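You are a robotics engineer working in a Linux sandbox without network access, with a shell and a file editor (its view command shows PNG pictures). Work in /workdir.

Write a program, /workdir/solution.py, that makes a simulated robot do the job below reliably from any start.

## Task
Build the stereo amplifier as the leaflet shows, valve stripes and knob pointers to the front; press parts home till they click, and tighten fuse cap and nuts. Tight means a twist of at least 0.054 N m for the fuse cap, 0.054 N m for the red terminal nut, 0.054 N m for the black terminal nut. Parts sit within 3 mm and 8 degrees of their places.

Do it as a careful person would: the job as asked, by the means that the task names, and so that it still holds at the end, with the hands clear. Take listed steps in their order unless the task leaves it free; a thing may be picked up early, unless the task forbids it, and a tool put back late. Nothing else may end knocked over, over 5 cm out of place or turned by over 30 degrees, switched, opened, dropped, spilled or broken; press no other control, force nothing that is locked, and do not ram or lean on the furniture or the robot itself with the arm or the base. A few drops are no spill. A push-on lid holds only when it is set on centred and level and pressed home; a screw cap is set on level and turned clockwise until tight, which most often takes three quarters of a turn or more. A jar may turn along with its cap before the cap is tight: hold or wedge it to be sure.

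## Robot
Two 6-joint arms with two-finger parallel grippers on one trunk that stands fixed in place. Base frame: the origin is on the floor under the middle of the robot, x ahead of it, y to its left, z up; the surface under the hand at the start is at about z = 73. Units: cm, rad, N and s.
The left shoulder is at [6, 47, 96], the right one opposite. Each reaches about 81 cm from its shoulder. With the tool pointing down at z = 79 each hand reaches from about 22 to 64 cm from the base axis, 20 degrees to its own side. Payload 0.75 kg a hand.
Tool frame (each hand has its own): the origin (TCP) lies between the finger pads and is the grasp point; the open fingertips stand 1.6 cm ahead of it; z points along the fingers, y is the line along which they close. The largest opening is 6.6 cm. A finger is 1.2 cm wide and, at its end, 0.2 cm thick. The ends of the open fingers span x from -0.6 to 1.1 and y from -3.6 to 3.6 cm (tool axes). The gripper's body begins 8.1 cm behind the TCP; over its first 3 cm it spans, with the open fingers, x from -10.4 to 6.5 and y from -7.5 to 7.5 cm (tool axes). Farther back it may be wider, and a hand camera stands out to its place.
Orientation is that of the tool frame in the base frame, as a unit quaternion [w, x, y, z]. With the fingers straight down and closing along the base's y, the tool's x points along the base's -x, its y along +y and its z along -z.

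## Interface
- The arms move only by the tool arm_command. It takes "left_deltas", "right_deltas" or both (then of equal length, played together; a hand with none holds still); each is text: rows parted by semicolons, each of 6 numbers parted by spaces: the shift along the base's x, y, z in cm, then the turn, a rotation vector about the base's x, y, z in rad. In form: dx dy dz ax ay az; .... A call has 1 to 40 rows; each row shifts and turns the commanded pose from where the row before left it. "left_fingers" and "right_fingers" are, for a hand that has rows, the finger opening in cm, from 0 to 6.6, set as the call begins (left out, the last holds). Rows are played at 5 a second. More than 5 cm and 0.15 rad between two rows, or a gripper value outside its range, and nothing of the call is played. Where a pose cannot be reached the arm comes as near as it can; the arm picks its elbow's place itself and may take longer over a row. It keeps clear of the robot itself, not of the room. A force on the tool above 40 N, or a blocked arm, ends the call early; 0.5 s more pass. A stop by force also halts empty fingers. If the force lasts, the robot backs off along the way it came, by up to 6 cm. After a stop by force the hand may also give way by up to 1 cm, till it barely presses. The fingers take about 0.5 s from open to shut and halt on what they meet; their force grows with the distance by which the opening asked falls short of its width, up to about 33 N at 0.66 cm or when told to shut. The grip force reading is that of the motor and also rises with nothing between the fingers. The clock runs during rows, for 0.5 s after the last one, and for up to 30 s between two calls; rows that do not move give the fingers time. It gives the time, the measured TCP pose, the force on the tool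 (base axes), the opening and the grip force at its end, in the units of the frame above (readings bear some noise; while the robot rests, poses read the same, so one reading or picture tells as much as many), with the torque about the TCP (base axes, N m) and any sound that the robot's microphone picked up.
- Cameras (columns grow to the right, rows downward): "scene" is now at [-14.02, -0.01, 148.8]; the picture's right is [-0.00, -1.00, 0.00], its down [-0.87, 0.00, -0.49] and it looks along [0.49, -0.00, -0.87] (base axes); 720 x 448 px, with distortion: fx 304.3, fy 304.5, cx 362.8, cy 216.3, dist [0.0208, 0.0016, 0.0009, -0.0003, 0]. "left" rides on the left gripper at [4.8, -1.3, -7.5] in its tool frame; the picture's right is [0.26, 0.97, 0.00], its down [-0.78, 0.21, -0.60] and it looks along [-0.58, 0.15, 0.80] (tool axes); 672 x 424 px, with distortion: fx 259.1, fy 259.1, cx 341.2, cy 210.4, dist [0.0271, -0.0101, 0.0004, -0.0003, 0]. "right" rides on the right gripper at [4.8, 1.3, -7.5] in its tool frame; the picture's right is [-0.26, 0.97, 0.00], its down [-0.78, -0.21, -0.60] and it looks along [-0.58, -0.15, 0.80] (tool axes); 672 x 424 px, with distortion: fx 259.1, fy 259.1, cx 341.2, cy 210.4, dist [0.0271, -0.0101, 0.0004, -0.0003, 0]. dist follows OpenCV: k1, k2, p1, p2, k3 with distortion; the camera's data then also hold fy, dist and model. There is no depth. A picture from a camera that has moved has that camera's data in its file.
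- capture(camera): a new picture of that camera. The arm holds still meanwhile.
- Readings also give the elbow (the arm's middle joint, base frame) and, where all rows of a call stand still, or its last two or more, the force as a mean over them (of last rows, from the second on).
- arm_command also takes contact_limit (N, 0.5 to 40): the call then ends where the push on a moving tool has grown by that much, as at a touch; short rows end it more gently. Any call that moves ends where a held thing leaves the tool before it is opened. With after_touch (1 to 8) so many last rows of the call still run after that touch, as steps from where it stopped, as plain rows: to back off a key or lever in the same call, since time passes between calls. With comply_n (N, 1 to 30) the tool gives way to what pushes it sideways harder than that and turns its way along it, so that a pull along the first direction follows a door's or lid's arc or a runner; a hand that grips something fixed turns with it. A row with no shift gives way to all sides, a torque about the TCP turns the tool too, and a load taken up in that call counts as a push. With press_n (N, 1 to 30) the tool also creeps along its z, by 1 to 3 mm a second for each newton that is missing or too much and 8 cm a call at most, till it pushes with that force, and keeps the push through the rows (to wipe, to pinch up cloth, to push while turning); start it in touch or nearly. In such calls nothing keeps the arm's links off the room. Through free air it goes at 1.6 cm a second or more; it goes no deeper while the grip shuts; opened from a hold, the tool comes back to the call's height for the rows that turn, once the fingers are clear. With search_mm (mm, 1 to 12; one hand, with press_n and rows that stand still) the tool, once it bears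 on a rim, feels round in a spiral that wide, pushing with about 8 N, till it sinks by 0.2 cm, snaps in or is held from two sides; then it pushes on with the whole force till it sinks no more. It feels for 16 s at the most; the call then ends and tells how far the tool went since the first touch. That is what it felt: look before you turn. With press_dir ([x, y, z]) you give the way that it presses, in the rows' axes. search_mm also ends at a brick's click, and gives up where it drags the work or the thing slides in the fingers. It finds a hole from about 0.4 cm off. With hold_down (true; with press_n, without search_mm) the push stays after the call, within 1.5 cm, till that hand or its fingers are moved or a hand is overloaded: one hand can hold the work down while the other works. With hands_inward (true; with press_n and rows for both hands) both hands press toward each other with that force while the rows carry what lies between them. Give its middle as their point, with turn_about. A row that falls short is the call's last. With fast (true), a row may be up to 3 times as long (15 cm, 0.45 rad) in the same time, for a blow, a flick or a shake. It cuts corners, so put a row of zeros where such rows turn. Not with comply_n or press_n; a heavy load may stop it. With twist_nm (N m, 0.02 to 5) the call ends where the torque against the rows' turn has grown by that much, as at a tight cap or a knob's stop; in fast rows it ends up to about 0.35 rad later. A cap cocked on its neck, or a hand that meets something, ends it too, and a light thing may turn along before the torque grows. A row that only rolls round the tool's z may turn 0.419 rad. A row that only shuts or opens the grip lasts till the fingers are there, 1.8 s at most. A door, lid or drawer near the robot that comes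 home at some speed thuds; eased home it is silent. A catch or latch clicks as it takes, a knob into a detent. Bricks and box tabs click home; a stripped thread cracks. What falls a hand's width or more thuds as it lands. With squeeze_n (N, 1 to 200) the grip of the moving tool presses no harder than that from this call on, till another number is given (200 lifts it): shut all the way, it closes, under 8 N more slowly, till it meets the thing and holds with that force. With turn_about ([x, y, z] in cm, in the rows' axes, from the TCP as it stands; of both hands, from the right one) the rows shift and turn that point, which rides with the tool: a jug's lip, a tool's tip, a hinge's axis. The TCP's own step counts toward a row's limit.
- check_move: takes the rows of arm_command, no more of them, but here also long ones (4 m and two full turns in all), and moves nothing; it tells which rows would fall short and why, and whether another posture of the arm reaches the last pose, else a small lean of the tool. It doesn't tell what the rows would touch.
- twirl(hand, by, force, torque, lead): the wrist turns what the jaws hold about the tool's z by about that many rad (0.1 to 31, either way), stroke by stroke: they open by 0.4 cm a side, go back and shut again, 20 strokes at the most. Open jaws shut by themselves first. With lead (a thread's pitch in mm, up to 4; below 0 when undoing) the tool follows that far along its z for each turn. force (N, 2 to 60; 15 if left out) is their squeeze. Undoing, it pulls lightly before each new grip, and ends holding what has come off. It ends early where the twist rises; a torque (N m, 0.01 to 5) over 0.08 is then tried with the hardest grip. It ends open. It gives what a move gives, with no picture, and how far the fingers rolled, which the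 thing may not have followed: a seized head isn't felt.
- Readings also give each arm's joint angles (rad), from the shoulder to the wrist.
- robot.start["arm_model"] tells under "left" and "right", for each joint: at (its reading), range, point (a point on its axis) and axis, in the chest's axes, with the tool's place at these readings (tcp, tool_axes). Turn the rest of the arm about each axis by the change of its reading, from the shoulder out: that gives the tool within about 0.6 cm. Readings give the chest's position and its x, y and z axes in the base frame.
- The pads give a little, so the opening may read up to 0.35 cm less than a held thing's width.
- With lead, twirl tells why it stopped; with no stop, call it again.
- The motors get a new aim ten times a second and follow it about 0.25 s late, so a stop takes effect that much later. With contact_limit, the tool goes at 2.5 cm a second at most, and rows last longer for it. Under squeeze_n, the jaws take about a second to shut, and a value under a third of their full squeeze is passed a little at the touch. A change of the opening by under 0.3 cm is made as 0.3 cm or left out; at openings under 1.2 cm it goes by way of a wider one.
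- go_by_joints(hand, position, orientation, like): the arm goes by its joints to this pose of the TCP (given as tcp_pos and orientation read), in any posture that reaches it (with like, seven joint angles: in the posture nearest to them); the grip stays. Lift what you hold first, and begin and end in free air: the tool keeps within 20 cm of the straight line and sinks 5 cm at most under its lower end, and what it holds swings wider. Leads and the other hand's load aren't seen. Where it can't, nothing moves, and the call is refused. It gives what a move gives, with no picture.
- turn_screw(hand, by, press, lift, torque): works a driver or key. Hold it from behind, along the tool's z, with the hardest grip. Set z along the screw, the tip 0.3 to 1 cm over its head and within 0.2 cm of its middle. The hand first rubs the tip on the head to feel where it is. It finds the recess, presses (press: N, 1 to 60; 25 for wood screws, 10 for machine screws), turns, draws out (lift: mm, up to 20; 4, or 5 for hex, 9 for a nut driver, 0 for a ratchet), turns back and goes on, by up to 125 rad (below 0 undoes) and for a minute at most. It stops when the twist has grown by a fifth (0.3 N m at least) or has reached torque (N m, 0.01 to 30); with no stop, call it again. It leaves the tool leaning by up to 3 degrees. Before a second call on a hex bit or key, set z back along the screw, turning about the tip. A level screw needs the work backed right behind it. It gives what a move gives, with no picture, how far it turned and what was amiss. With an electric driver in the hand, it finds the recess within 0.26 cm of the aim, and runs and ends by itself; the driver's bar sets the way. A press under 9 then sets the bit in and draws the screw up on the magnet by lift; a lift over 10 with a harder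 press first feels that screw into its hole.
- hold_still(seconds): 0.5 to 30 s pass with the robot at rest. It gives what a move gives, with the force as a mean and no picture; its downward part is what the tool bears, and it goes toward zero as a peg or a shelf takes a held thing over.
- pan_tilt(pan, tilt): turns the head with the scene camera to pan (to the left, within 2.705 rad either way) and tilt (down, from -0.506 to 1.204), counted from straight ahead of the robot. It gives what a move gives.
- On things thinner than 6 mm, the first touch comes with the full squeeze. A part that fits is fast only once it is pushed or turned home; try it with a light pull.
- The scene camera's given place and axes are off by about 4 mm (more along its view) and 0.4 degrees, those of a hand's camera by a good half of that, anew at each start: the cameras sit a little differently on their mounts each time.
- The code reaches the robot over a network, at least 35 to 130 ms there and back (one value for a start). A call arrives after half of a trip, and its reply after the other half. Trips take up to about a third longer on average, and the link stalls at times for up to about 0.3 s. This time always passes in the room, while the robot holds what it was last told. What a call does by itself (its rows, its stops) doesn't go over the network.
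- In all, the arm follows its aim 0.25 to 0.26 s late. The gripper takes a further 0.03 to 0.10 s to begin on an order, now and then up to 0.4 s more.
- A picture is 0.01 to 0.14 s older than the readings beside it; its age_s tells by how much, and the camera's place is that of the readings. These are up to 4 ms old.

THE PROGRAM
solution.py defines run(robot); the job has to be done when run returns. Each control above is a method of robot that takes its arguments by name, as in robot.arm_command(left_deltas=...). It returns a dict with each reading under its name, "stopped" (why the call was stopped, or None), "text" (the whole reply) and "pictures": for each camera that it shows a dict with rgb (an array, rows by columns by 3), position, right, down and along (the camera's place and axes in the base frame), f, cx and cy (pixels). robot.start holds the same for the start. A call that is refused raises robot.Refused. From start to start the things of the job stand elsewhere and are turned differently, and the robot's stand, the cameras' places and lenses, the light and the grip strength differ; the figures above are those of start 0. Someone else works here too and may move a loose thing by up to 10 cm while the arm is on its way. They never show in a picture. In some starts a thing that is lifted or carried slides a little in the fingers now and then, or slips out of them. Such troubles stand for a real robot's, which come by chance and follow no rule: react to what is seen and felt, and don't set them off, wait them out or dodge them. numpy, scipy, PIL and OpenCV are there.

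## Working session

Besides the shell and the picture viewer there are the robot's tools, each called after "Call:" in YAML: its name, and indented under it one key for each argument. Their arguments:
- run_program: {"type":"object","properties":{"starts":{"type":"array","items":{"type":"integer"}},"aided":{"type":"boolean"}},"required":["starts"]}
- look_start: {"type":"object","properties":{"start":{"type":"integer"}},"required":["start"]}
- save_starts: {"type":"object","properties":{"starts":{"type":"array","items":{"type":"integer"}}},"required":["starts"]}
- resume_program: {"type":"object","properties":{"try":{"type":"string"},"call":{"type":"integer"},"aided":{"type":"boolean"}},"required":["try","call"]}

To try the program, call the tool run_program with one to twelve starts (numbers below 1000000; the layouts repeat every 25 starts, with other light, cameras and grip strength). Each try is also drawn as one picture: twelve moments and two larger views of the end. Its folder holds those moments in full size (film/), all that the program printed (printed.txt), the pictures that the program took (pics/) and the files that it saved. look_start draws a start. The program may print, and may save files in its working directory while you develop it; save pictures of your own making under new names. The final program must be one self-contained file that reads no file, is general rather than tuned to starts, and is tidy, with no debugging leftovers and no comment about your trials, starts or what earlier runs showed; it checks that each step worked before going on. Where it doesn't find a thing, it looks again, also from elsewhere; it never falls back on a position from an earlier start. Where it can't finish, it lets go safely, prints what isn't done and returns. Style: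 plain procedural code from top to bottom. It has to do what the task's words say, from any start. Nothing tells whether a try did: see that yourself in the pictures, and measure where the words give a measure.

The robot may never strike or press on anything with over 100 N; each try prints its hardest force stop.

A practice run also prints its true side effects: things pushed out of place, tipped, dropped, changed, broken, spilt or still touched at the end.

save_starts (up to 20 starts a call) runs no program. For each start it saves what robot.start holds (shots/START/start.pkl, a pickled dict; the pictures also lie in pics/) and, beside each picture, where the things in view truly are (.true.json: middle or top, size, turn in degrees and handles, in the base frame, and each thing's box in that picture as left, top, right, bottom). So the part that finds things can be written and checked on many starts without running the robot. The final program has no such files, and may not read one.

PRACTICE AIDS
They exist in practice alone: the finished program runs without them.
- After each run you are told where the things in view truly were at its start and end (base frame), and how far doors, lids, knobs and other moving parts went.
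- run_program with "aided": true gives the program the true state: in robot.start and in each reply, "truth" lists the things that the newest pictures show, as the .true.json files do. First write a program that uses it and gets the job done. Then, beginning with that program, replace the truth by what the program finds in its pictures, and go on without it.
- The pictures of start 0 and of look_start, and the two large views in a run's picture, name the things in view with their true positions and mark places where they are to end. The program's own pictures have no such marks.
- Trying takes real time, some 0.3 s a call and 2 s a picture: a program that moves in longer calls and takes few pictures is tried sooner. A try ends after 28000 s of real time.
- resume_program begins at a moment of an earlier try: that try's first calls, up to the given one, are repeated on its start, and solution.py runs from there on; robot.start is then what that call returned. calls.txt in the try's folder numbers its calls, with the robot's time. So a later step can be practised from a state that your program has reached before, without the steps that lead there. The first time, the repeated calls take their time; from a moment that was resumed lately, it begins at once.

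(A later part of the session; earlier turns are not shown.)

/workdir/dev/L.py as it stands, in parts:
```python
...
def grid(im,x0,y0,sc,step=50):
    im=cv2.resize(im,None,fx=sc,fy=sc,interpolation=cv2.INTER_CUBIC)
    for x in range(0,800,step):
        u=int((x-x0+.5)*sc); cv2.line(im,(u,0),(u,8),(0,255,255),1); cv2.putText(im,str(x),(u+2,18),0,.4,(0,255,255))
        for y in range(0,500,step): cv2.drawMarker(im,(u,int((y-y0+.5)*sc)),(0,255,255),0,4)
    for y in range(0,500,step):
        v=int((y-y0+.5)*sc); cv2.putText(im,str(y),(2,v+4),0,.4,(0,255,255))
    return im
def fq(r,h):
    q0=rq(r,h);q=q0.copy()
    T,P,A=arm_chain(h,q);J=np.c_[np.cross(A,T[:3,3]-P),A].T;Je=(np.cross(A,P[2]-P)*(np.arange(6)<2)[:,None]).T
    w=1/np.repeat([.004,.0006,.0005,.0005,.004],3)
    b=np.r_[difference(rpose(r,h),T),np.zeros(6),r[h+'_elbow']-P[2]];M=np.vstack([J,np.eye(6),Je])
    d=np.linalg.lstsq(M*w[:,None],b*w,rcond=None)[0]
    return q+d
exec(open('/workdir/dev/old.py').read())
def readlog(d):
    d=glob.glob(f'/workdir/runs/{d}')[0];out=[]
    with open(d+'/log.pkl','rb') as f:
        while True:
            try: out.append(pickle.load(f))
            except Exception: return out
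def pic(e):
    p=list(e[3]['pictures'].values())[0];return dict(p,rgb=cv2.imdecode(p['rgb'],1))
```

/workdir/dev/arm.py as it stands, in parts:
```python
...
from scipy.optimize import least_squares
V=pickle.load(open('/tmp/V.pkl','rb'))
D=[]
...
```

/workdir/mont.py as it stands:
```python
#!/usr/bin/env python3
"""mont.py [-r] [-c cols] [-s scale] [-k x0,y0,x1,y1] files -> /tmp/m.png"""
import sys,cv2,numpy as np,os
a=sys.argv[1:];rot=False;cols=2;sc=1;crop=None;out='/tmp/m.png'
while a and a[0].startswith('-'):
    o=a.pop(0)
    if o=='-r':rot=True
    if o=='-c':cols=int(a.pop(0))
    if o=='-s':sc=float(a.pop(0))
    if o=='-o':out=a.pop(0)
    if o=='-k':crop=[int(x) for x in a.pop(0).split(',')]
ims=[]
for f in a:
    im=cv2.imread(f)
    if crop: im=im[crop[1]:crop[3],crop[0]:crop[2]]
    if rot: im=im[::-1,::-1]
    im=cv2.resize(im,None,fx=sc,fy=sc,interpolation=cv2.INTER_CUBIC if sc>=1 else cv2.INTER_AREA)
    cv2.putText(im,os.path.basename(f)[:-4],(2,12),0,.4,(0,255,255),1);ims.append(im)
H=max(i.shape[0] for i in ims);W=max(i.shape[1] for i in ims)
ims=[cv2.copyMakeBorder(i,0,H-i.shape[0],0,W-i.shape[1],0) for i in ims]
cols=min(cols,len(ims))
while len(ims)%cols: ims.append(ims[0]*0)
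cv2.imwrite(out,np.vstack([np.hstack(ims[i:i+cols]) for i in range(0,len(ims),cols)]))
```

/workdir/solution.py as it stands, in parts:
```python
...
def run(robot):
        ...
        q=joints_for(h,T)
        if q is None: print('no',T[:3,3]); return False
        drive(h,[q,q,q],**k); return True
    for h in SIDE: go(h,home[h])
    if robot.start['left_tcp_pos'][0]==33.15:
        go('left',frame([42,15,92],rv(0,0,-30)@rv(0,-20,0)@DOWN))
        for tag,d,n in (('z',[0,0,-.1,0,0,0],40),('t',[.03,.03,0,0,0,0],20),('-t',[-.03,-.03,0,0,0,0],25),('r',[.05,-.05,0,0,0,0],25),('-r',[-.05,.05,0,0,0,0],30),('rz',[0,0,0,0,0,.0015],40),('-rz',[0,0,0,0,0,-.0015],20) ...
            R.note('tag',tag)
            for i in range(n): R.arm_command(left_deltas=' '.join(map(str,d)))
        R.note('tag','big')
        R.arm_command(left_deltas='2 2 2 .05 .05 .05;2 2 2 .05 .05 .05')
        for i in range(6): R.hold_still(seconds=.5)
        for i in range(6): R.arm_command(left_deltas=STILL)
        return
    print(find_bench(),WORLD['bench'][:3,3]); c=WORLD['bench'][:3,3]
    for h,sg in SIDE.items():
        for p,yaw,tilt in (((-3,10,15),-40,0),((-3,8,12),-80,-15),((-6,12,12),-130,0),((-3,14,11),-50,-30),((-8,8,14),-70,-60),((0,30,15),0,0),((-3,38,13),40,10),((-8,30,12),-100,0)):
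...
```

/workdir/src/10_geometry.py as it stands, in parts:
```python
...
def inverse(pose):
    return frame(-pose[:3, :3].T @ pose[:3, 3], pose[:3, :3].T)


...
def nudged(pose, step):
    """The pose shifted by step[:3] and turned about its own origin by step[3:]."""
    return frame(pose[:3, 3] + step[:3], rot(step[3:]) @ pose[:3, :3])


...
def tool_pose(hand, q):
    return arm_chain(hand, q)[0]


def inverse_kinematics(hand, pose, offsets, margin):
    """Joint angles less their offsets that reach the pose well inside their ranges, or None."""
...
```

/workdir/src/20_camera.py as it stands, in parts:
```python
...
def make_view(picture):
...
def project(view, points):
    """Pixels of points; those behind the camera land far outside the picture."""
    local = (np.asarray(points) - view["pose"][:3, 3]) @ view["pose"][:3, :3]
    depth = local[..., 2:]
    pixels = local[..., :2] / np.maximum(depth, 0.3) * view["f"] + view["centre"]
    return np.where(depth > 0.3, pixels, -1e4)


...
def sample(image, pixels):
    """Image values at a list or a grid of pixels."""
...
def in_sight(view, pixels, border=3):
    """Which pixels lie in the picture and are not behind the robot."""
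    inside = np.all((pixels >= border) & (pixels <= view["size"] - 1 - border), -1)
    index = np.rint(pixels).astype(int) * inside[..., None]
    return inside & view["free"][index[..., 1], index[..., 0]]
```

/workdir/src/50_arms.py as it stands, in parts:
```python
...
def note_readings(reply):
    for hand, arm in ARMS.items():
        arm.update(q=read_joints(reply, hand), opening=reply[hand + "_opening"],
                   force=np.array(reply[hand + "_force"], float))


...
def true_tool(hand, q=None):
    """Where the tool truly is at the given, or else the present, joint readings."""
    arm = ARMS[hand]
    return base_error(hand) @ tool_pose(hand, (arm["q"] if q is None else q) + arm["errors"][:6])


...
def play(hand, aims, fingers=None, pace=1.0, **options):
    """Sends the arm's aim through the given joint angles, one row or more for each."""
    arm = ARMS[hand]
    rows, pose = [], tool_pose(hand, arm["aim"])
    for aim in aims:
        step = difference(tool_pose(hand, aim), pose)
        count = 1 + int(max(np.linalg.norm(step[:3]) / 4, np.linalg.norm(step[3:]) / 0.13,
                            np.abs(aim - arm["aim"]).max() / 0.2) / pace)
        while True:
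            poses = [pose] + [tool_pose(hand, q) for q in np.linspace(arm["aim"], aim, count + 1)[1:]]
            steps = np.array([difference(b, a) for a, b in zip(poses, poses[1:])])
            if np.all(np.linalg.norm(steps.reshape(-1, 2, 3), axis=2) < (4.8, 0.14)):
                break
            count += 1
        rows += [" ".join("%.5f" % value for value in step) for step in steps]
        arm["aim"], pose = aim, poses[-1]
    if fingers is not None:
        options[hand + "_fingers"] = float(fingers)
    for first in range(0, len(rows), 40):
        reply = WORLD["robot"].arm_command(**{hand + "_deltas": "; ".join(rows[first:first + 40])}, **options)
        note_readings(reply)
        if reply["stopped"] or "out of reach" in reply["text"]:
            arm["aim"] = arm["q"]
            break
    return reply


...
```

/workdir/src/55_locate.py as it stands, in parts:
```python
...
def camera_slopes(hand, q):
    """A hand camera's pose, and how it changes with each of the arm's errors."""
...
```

Call:
run_program:
  starts: [0,4]

```text
start 0: the program ran to its end; ended at 171 s after 216 calls; force stops 0; side effects: none; picture: runs/008_start0/film.png
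truly, at the start (base frame, cm): cartridge fuse middle [45.7, -25.5, 75.6], turned -90.0 degrees; output valve middle [45.7, 49.0, 78.9], turned -115.0 degrees; rectifier valve middle [45.7, 34.0, 79.4], turned -70.0 degrees; output valve middle [45.7, 41.5, 78.9], turned -55.0 degrees; small driver valve middle [46.3, -8.9, 75.0], turned -94.0 degrees; valve shield middle [30.7, -9.1, 75.4], turned 85.0 degrees; smoothing capacitor middle [34.8, 33.1, 75.5], turned -105.0 degrees; output transformer middle [32.0, 53.2, 76.6], turned 86.0 degrees; pointer knob middle [27.7, 43.5, 75.0], turned -50.0 degrees; small driver valve middle [45.7, -19.5, 77.3], turned -120.0 degrees; valve shield middle [24.5, -15.9, 75.4], turned -178.0 degrees; smoothing capacitor middle [24.8, 21.7, 75.5], turned 51.0 degrees; output transformer middle [55.9, -29.9, 76.0], turned -7.0 degrees; pointer knob middle [27.7, 35.5, 75.0], turned -145.0 degrees; red terminal nut middle [24.2, -10.8, 74.8], turned -72.0 degrees; fuse cap middle [24.0, -6.5, 75.0], turned 162.0 degrees
truly, at the end (base frame, cm): cartridge fuse middle [45.7, -25.5, 75.6], turned -90.0 degrees; output valve middle [45.7, 49.0, 78.9], turned -115.0 degrees; rectifier valve middle [45.7, 34.0, 79.4], turned -70.0 degrees; output valve middle [45.7, 41.5, 78.9], turned -55.0 degrees; small driver valve middle [46.3, -8.9, 75.0], turned -94.0 degrees; valve shield middle [30.7, -9.1, 75.4], turned 85.0 degrees; smoothing capacitor middle [34.8, 33.1, 75.5], turned -105.0 degrees; output transformer middle [32.0, 53.2, 76.6], turned 86.0 degrees; pointer knob middle [27.7, 43.5, 75.0], turned -50.0 degrees; small driver valve middle [45.7, -19.5, 77.3], turned -120.0 degrees; valve shield middle [24.5, -15.9,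 75.4], turned -178.0 degrees; smoothing capacitor middle [24.8, 21.7, 75.5], turned 51.0 degrees; output transformer middle [55.9, -29.9, 76.0], turned -7.0 degrees; pointer knob middle [27.7, 35.5, 75.0], turned -145.0 degrees; red terminal nut middle [24.2, -10.8, 74.8], turned -72.0 degrees; fuse cap middle [24.0, -6.5, 75.0], turned 162.0 degrees

start 4: the program ran to its end; ended at 124 s after 85 calls; force stops 0; side effects: none; picture: runs/008_start4/film.png
truly, at the start (base frame, cm): cartridge fuse middle [55.7, -35.5, 75.6], turned -90.0 degrees; output valve middle [55.7, 39.0, 78.9], turned -115.0 degrees; rectifier valve middle [55.7, 24.0, 79.4], turned -70.0 degrees; output valve middle [55.7, 31.5, 78.9], turned -55.0 degrees; small driver valve middle [55.7, -23.0, 77.3], turned -75.0 degrees; valve shield middle [34.8, -9.9, 75.4], turned -137.0 degrees; smoothing capacitor middle [35.4, 4.4, 75.5], turned 72.0 degrees; output transformer middle [46.5, 44.5, 76.6], turned 90.0 degrees; pointer knob middle [36.6, 32.0, 75.0], turned 175.0 degrees; small driver valve middle [55.7, -29.5, 77.3], turned -120.0 degrees; valve shield middle [35.2, -19.5, 75.4], turned -57.0 degrees; smoothing capacitor middle [44.9, 22.1, 75.5], turned -69.0 degrees; output transformer middle [64.4, -40.7, 76.3], turned 0.0 degrees; pointer knob middle [37.7, 25.5, 75.0], turned -145.0 degrees; red terminal nut middle [51.4, -34.0, 74.8], turned 66.0 degrees; black terminal nut middle [34.0, -48.1, 73.8], turned 135.0 degrees
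truly, at the end (base frame, cm): cartridge fuse middle [55.7, -35.5, 75.6], turned -90.0 degrees; output valve middle [55.7, 39.0, 78.9], turned -115.0 degrees; rectifier valve middle [55.7, 24.0, 79.4], turned -70.0 degrees; output valve middle [55.7, 31.5, 78.9], turned -55.0 degrees; small driver valve middle [55.7, -23.0, 77.3], turned -75.0 degrees; valve shield middle [34.8, -9.9, 75.4], turned -137.0 degrees; smoothing capacitor middle [35.4, 4.4, 75.5], turned 72.0 degrees; output transformer middle [46.5, 44.5, 76.6], turned 90.0 degrees; pointer knob middle [36.6, 32.0, 75.0], turned 175.0 degrees; small driver valve middle [55.7, -29.5, 77.3], turned -120.0 degrees; valve shield middle [35.2, -19.5, 75.4], turned -57.0 degrees; smoothing capacitor middle [44.9, 22.1, 75.5], turned -69.0 degrees; output transformer middle [64.4, -40.7, 76.3], turned 0.0 degrees; pointer knob middle [37.7, 25.5, 75.0], turned -145.0 degrees; red terminal nut middle [51.4, -34.0, 74.8], turned 66.0 degrees; black terminal nut middle [34.0, -48.1, 73.8], turned 135.0 degrees
0.724917614569025 [48.516 -0.81  79.2  ]
```

```bash
cd /workdir && cat > /tmp/a.py <<'E'
import sys; sys.path.insert(0,'/workdir/dev')
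from L import *
log=readlog('008_start0')
T=None;rows=[];marks=[]
for e in log:
    if e[1]=='tag':
        if T is None: q0=fq(last,'left');T=tool_pose('left',q0)
        marks.append((len(rows),e[2]));continue
    last=e[3]
    if T is None: continue
    for r in e[2].get('left_deltas',STILL).split(';'): T=nudged(T,np.array(r.split(),float))
    a=inverse_kinematics('left',T,0,0);q=fq(last,'left')
    rows.append(np.r_[(a-q0)*1e3,(q-q0)*1e3,(T[:3,3]-tool_pose('left',q0)[:3,3])*10,(tool_pose('left',q)[:3,3]-tool_pose('left',q0)[:3,3])*10])
rows=np.array(rows);n=marks[-1][0]
print((rows[n:,6:12]-rows[n:,:6]).round(1))
rows=rows[:n]
im=np.full((9*105,1250,3),255,np.uint8)
for j in range(9):
    a,b=(rows[:,j],rows[:,6+j]) if j<6 else (rows[:,6+j],rows[:,9+j])
    lo,hi=min(a.min(),b.min()),max(a.max(),b.max())
    for v,c in((a,(200,0,0)),(b,(0,0,220))):
        p=np.c_[30+6*np.arange(n),j*105+100-(v-lo)/(hi-lo)*95].astype(np.int32);cv2.polylines(im,[p],0,c,1,cv2.LINE_AA)
    cv2.putText(im,'%d %.0f..%.0f'%(j,lo,hi),(2,j*105+50),0,.45,(0,0,0));cv2.line(im,(0,j*105+103),(1250,j*105+103),(200,)*3)
for k,t in marks: cv2.line(im,(30+6*k,0),(30+6*k,1000),(200,)*3);cv2.putText(im,t,(33+6*k,12),0,.5,(0,120,0))
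cv2.imwrite('/tmp/p.png',im)
E
python3 /tmp/a.py; ls runs/008_start4/pics/*right.png | tr '\n' ' '
```

```text
[[  4.6   7.9  18.5 -11.5 -27.9   7.2]
 [  0.4   8.2   5.6  -4.5 -11.9  -0.5]
 [  0.4   8.2   5.6  -4.5 -11.9  -0.5]
 [  0.4   8.2   5.6  -4.5 -11.9  -0.5]
 [  0.4   8.2   5.6  -4.5 -11.9  -0.5]
 [  0.4   8.2   5.6  -4.5 -11.9  -0.5]
 [  0.4   8.2   5.6  -4.5 -11.9  -0.5]
 [  0.4   8.2   5.6  -4.5 -11.9  -0.5]
 [  0.4   8.2   5.6  -4.5 -11.9  -0.5]
 [  0.4   8.2   5.6  -4.5 -11.9  -0.5]
 [  0.4   8.2   5.6  -4.5 -11.9  -0.5]
 [  0.4   8.2   5.6  -4.5 -11.9  -0.5]
 [  0.4   8.2   5.6  -4.5 -11.9  -0.5]]
runs/008_start4/pics/000_right.png runs/008_start4/pics/029_right.png runs/008_start4/pics/031_right.png runs/008_start4/pics/034_right.png runs/008_start4/pics/036_right.png runs/008_start4/pics/039_right.png runs/008_start4/pics/042_right.png runs/008_start4/pics/044_right.png runs/008_start4/pics/047_right.png runs/008_start4/pics/052_right.png runs/008_start4/pics/055_right.png runs/008_start4/pics/057_right.png runs/008_start4/pics/060_right.png runs/008_start4/pics/062_right.png runs/008_start4/pics/064_right.png runs/008_start4/pics/067_right.png runs/008_start4/pics/069_right.png runs/008_start4/pics/072_right.png runs/008_start4/pics/074_right.png runs/008_start4/pics/076_right.png runs/008_start4/pics/079_right.png runs/008_start4/pics/081_right.png runs/008_start4/pics/083_right.png runs/008_start4/pics/086_right.png runs/008_start4/pics/088_right.png runs/008_start4/pics/090_right.png runs/008_start4/pics/092_right.png runs/008_start4/pics/094_right.png runs/008_start4/pics/097_right.png runs/008_start4/pics/099_right.png runs/008_start4/pics/101_right.png runs/008_start4/pics/103_right.png 
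```

View /tmp/p.png

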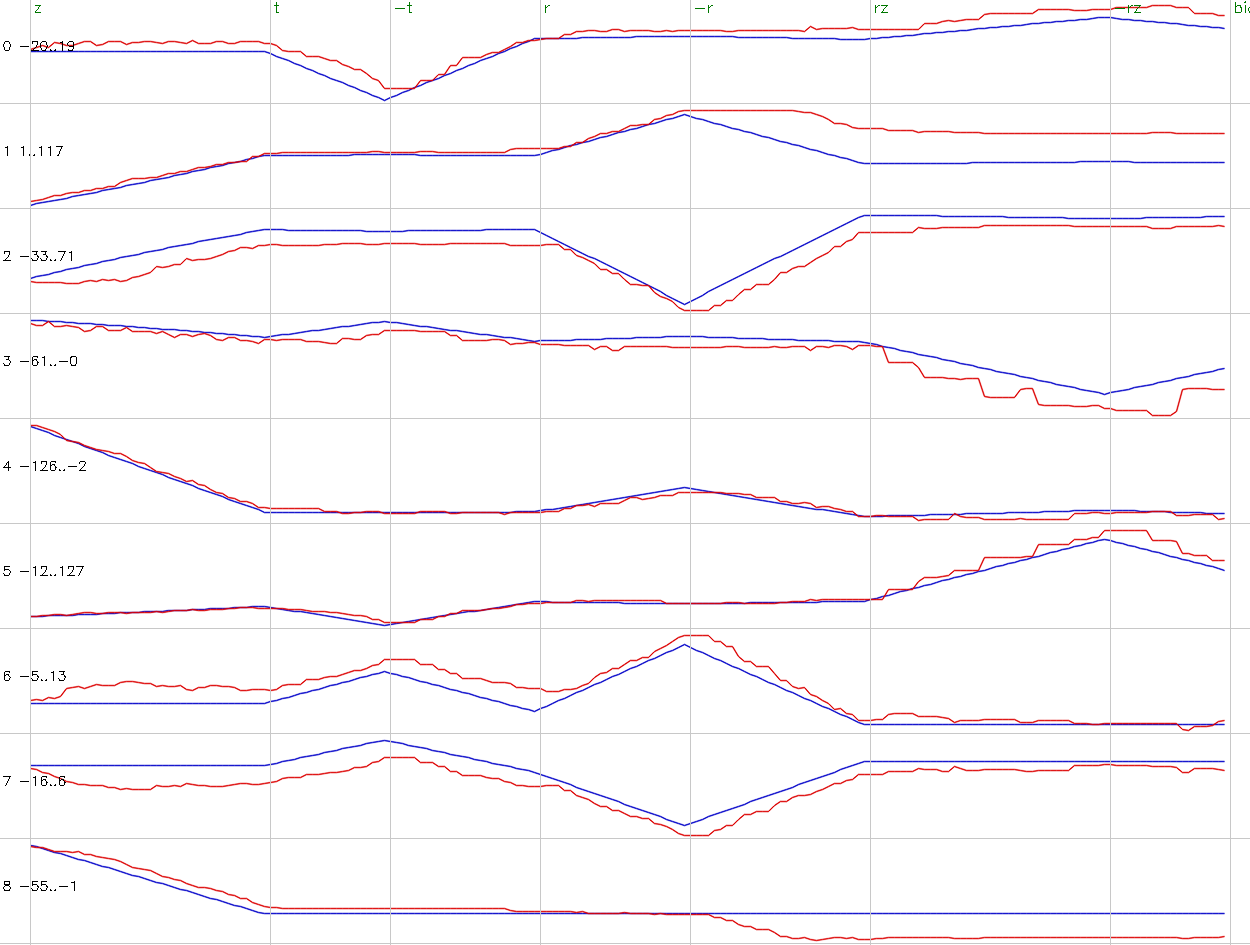

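```bash
cd /workdir && python3 mont.py -r -c 3 -s .7 runs/008_start4/pics/0{52,55,57,60,62,64,67,69,74}_right.png
```

```text
(no output)
```

View /tmp/m.png

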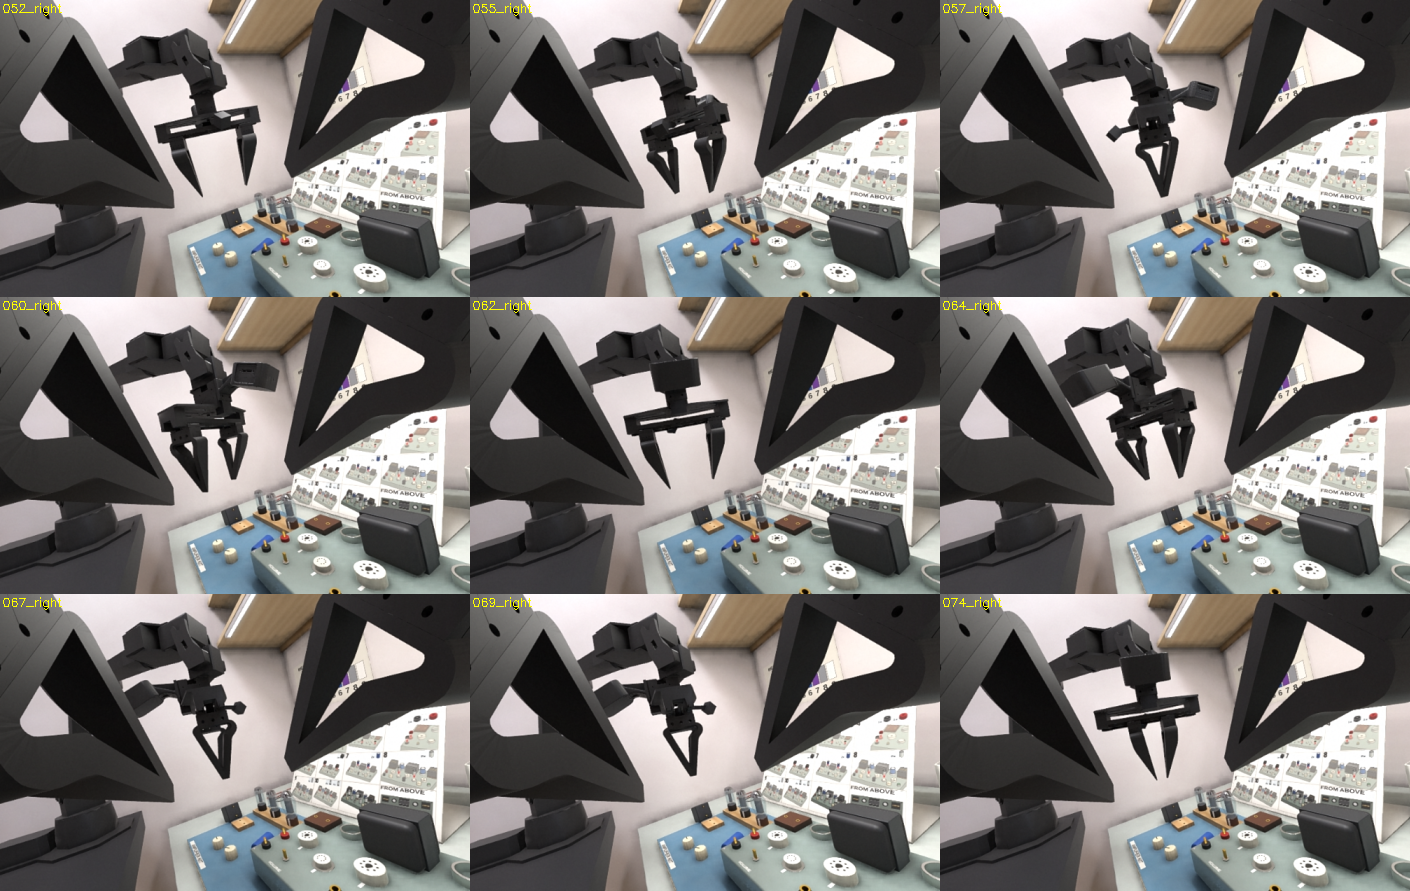

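```bash
cd /workdir && cat > /tmp/a.py <<'E'
import sys; sys.path.insert(0,'/workdir/dev')
from L import *
log=readlog('008_start4')
ARMS.update([e[2] for e in log if e[1]=='arms'][0])
for h in ARMS: print(ARMS[h]['errors'])
V={}
for e in log:
    if e[1]=='arm_command': note_readings(e[3])
    if e[1]=='capture' and e[0]>50:
        v=make_view(pic(e));v['pose']=inverse(true_tool('left'))@camera_slopes('right',ARMS['right']['q'])[0];V[e[0]]=v;v['o']=ARMS['left']['opening']
print({k:(v['pose'][:3,3].round(0),v['o']) for k,v in V.items() if k<70})
pickle.dump(V,open('/tmp/V.pkl','wb'))
def rect(v,ax,lvl,lo,hi,z0=-22,z1=3,s=36):
    u,z=np.meshgrid(np.arange(lo*s,hi*s)/s,np.arange(z0*s,z1*s)/s)
    P=np.stack([u,0*u+lvl,z] if ax==0 else [0*u+lvl,u,z],-1)
    im=(255*(sample(v['image'],project(v,P))/255)**.5).astype(np.uint8)[...,::-1].copy()
    for a in range(lo,hi):
        cv2.putText(im,str(a),((a-lo)*s-6,12),0,.4,(0,0,255))
        for b in range(z0,z1): cv2.circle(im,((a-lo)*s,(b-z0)*s),1+(a%5==0 and b%5==0),(0,0,255),-1)
    for b in range(z0,z1): cv2.putText(im,str(b),(0,(b-z0)*s+4),0,.4,(0,0,255))
    return im
k=sorted(V)
cv2.imwrite('/tmp/p.png',np.hstack([rect(V[k[2]],0,0,-13,8),rect(V[k[0]],1,0,-9,9)]))
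E
python3 /tmp/a.py
```

```text
[ 0.013  0.008 -0.003 -0.027 -0.044  0.021 -0.022  0.018 -0.06   0.002  0.004 -0.    -0.479 -0.676 -0.005  0.001 -0.003 -0.001]
[-0.013  0.004  0.004  0.019  0.02   0.027 -0.111 -0.096 -0.159 -0.     0.002  0.     0.252 -0.591 -0.054  0.001 -0.006 -0.001]
{51: (array([-21.,  19.,  -3.]), 6.61), 53: (array([-2., 28., -3.]), 6.61), 55: (array([-1., 28., -3.]), 1.51), 57: (array([-21.,  18.,  -3.]), 1.51), 59: (array([-28.,  -2.,  -3.]), 1.51), 61: (array([-19., -21.,  -4.]), 1.51), 63: (array([  2., -28.,  -4.]), 1.51), 65: (array([ 21., -18.,  -5.]), 1.51), 67: (array([28.,  2., -4.]), 1.51), 69: (array([28.,  2., -4.]), 0.0)}
```

View /tmp/p.png

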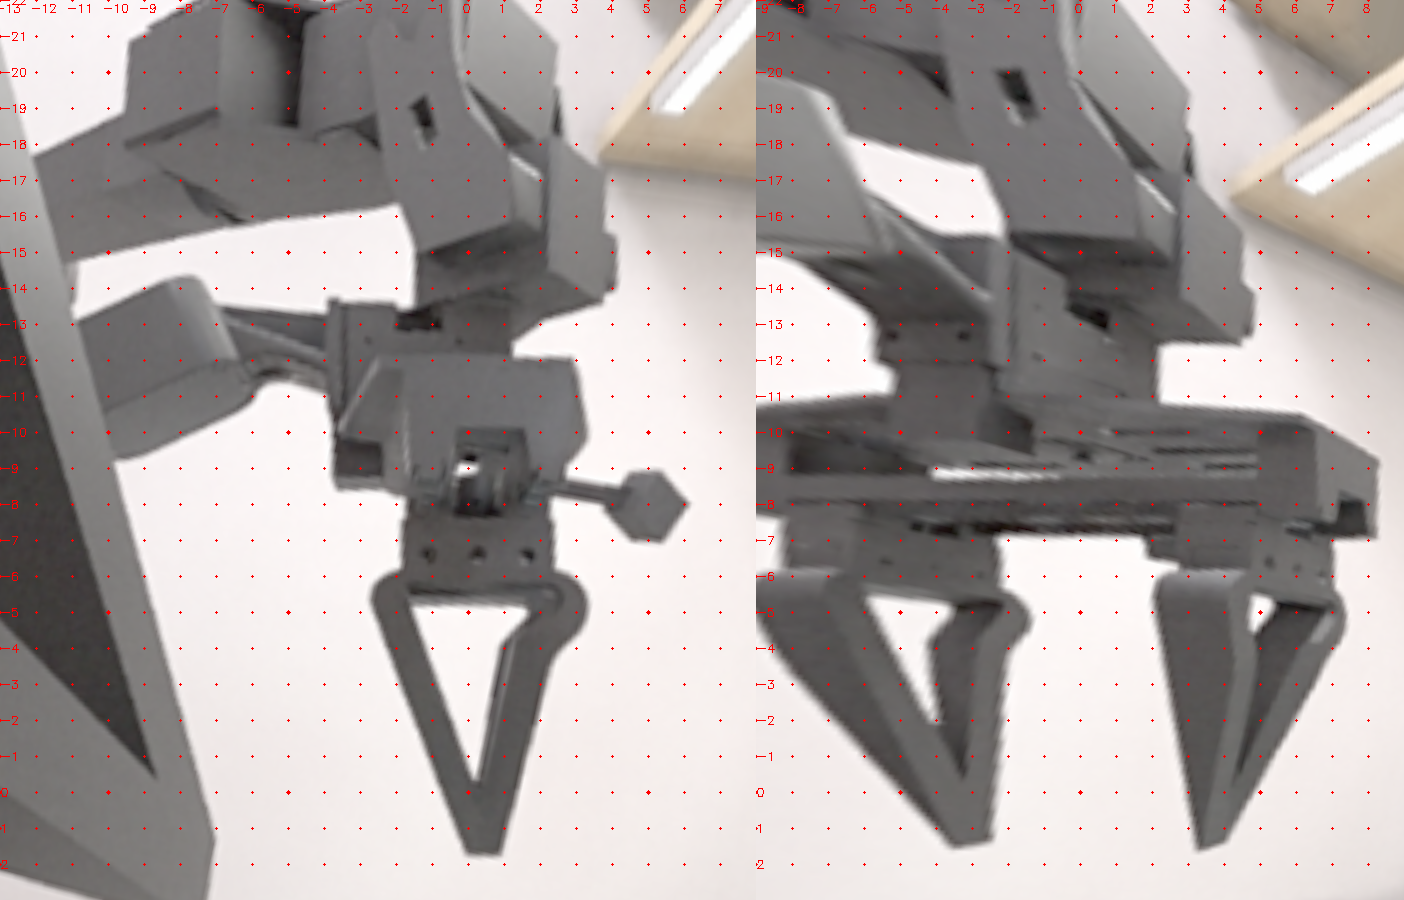

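```bash
cd /workdir && sed -i 's/^cv2.imwrite.*/cv2.imwrite("\/tmp\/p.png",np.hstack([rect(V[63],0,-1,-12,7,-15),rect(V[59],1,0,-9,9,-15)]))/' /tmp/a.py && python3 /tmp/a.py >/dev/null;  python3 mont.py -r -c 2 runs/008_start4/pics/{083,088,094,103}_right.png
```

```text
(no output)
```

View /tmp/p.png

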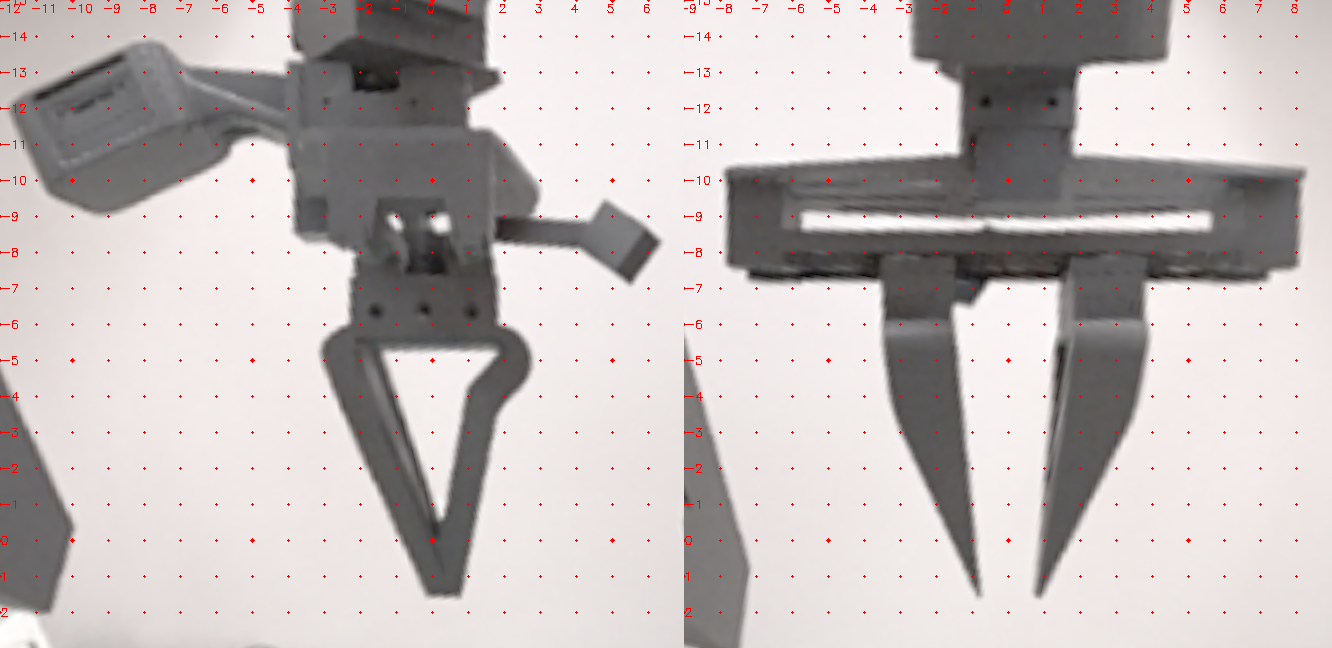

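View /tmp/m.png

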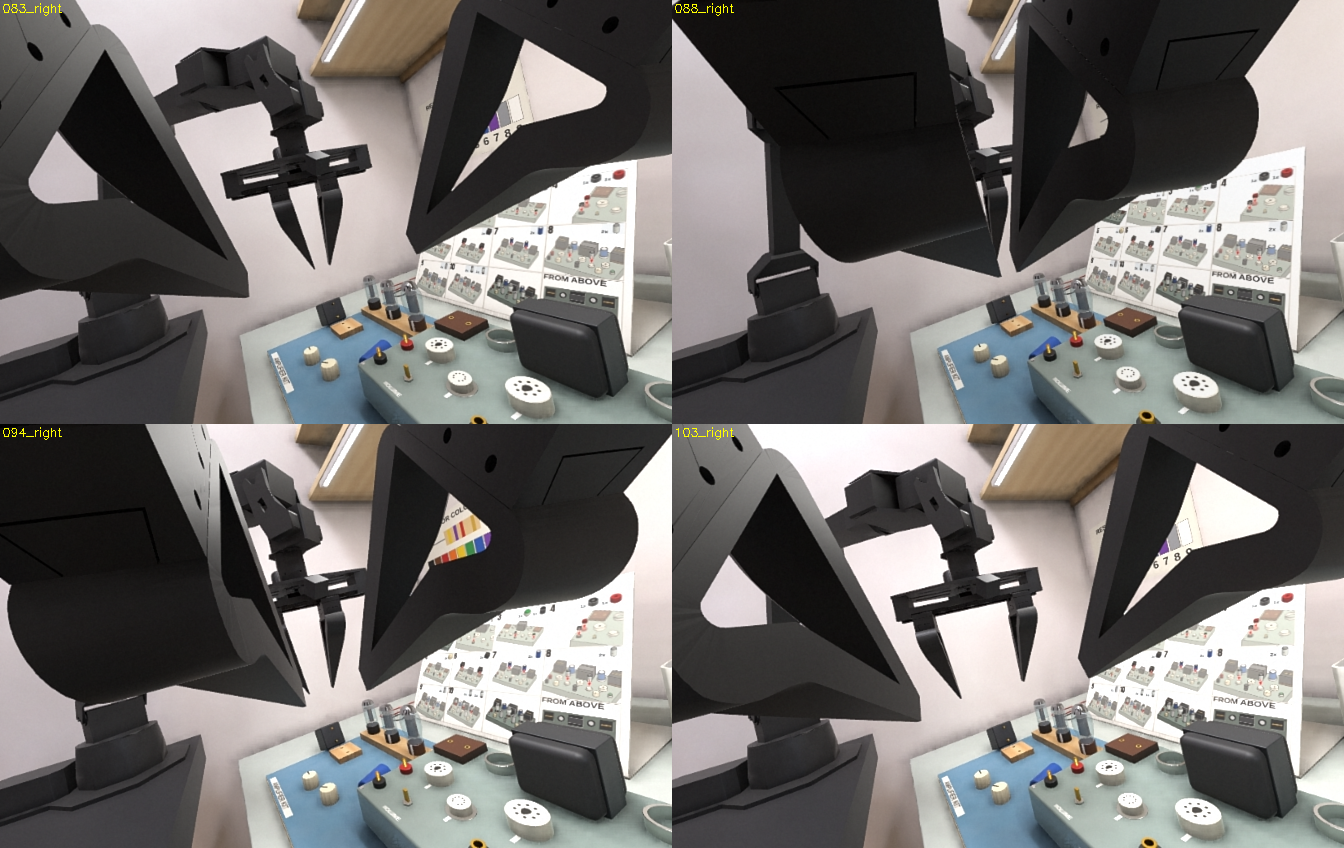

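```bash
cd /workdir
cat dev/crops2.py
```

```text
from L import *
C={0:(39,10),4:(49,0),12:(54,0)}
F=dict(lamp=(-4.5,-15.5),tone=(-6.5,-10),fuse=(-6.5,0),post=(-4.5,15),nov=(-3,5.5),oct=(0,11),cap=(7,7),plate=(7,-13.5))
out={k:[] for k in F}
for s in C:
    L=pickle.load(open(f'/workdir/runs/005_start{s}/log.pkl','rb'))
    for i,e in enumerate(L):
        if e[0]=='cap' and e[1]!='scene':
            v=make_view(e[2])
            for k,p in F.items():
                P=np.r_[np.add(p,C[s]),78.7];u=project(v,P);d=np.linalg.norm(v['pose'][:3,3]-P)
                if not in_sight(v,u,25) or u[1]>135 or abs(u[0]-340)>150: continue
                r=int(259*(4 if k in('post','plate') else 2.6)/d+8)
                im=cv2.getRectSubPix(v['image'].astype('uint8'),(2*r,2*r),tuple(u))[::-1,::-1,::-1]
                im=cv2.resize(im,(300,300),interpolation=cv2.INTER_CUBIC);cv2.putText(im,f'{s}:{i}',(2,12),0,.4,(0,255,255))
                out[k].append((d,im))
l=[x[1] for k in F for x in sorted(out[k],key=lambda a:a[0])[:2]]
cv2.imwrite('/tmp/m.png',np.vstack([np.hstack(l[i:i+4]) for i in range(0,16,4)]))
```

```bash
cd /workdir && cat > /tmp/a.py <<'E'
import sys; sys.path.insert(0,'/workdir/dev')
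from L import *
import collections
out=collections.defaultdict(list)
for s in (4,12,0):
    Lg=pickle.load(open(f'/workdir/runs/005_start{s}/log.pkl','rb'))
    for i,e in enumerate(Lg):
        if e[0]=='cap' and e[1]!='scene':
            v=make_view(e[2])
            for t in e[3] or []:
                P=np.array(t['centre']);u=project(v,P);d=np.linalg.norm(v['pose'][:3,3]-P)
                if not in_sight(v,u,30) or u[1]>140 or abs(u[0]-340)>130: continue
                r=int(259*(max(t['size'])*.6+.6)/d+10)
                im=cv2.getRectSubPix(v['image'].astype('uint8'),(2*r,2*r),tuple(u))[::-1,::-1,::-1]
                im=cv2.resize(im,(200,200),interpolation=cv2.INTER_CUBIC);cv2.putText(im,f'{s}:{i}',(2,12),0,.4,(0,255,255))
                out[t['name']].append((d*(1.3 if s==0 else 1),im))
l=[x[1] for k in sorted(out) for x in sorted(out[k],key=lambda a:a[0])[:3]]
print({k:len(v) for k,v in out.items()})
while len(l)%7:l.append(l[0]*0)
cv2.imwrite('/tmp/m.png',np.vstack([np.hstack(l[i:i+7]) for i in range(0,len(l),7)]))
E
python3 /tmp/a.py
```

```text
{'smoothing capacitor': 42, 'valve shield': 44, 'cartridge fuse': 17, 'small driver valve': 28, 'red terminal nut': 20, 'output valve': 22, 'output transformer': 19, 'rectifier valve': 9, 'pointer knob': 36, 'fuse cap': 8, 'black terminal nut': 7}
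```

View /tmp/m.png

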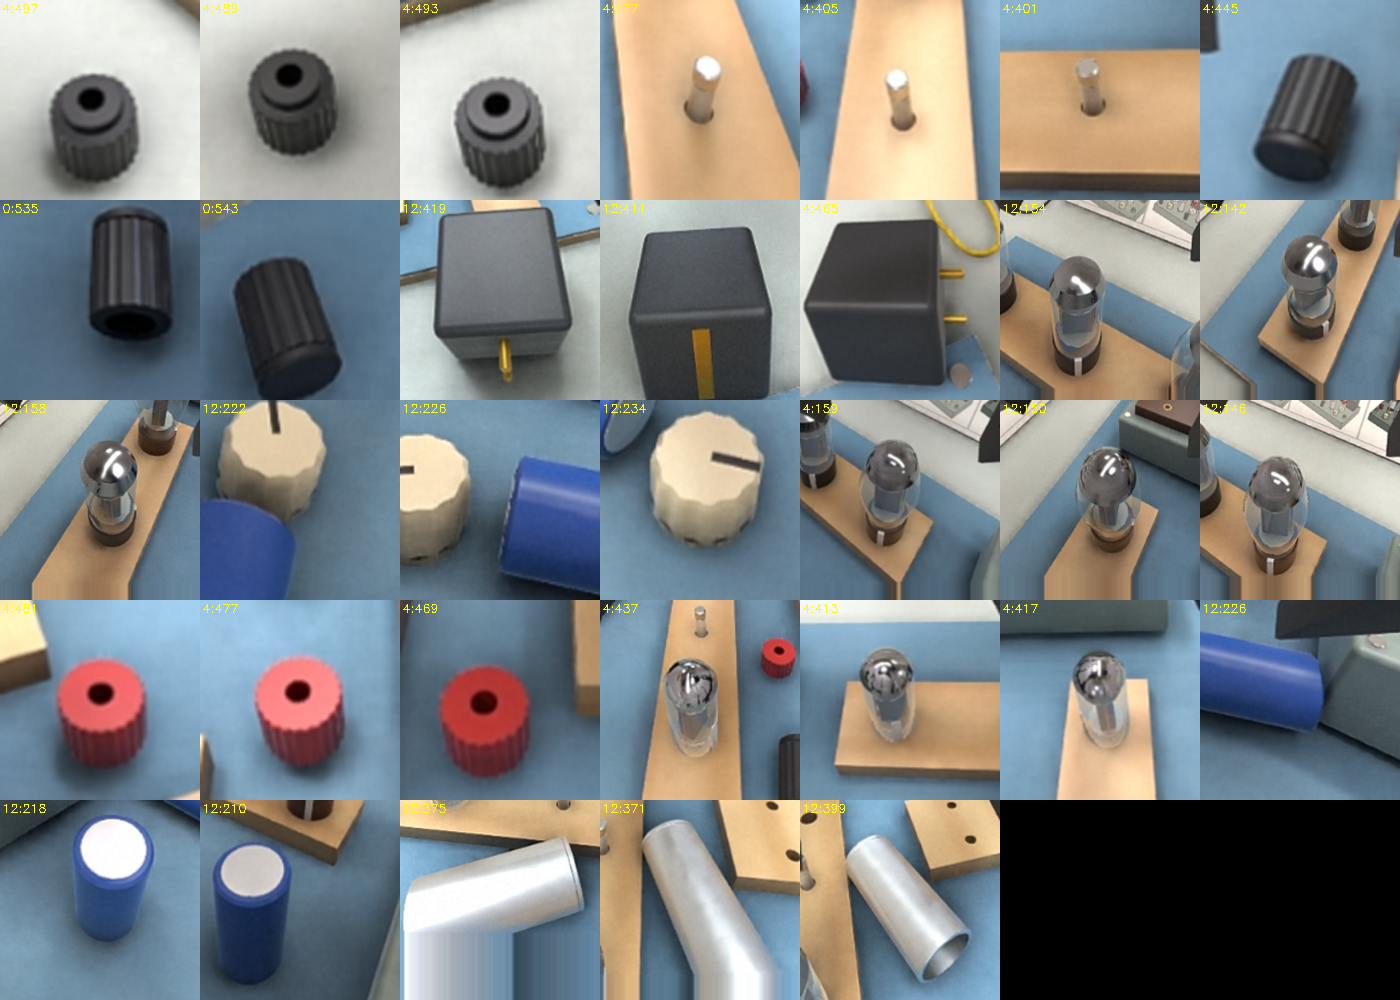

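```bash
cd /workdir && sed -n 1,200p dev/ch.py | grep -n "def draw" -A14; cat > /tmp/a.py <<'E'
import sys; sys.path.insert(0,'/workdir/dev')
from L import *
log=readlog('008_start4')
ARMS.update([e[2] for e in log if e[1]=='arms'][0])
V={}
for e in log:
    if e[1]=='arm_command': note_readings(e[3])
    if e[1]=='capture':
        h=e[2]['camera'];v=make_view(pic(e))
        if h!='scene': v['pose']=camera_slopes(h,ARMS[h]['q'])[0]
        V[e[0]]=v
pickle.dump(V,open('/tmp/V.pkl','wb'))
print(list(V))
ks=list(V)
ims=[grid(V[k]['image'][...,::-1].astype('uint8'),0,0,1) for k in (ks[7],ks[15],ks[14],ks[-1])]
cv2.imwrite('/tmp/m.png',np.vstack([np.hstack(ims[:2]),np.hstack(ims[2:])]))
cv2.imwrite('/tmp/p.png',grid(V[ks[0]]['image'][...,::-1].astype('uint8'),0,0,1.8))
E
python3 /tmp/a.py
```

```text
58:def draw(v,es,sc=2):
59-    im=cv2.resize(v['image'].astype('uint8')[:,:,::-1],None,fx=sc,fy=sc,interpolation=cv2.INTER_CUBIC)
60-    for e in es:
61-        for p in project(v,e['point']): cv2.circle(im,tuple(((p+.5)*sc*16-8).astype(int)),16,(255,0,255),-1,cv2.LINE_AA,4)
62-    return im
63-C={0:(39,10),3:(39,10),4:(49,0),2:(49,0),12:(54,0),1:(54,0)}
64-if __name__=='__main__':
65-    V=[]
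66-    for run,s in ((5,0),(5,4),(5,12),(4,1),(4,2),(4,3)):
67-        L=pickle.load(open(f'/workdir/runs/00{run}_start{s}/log.pkl','rb'))
68-        model=placed(chassis(P0),frame([*C[s],78]))
69-        t=time.time();sc=[]
70-        for i,e in enumerate(L):
71-            if e[0]=='cap' and e[1]!='scene' and (e[5]=='ch' if run==5 else e[4][e[1]+'_opening']>6.4 and i%4<2):
72-                v=make_view(e[2]);fingers(v,e[1]);v.update(stated=v['pose'].copy(),s=s,i=i,h=e[1],r=e[4]);pv=rpose(e[4],e[1])[:3,3]
[4, 6, 8, 10, 12, 14, 16, 18, 20, 23, 25, 27, 29, 31, 33, 35, 37, 41, 43, 45, 47, 49, 51, 53, 55, 57, 59, 61, 63, 65, 67, 69, 71, 73, 75, 77, 79, 81, 83, 85]
```

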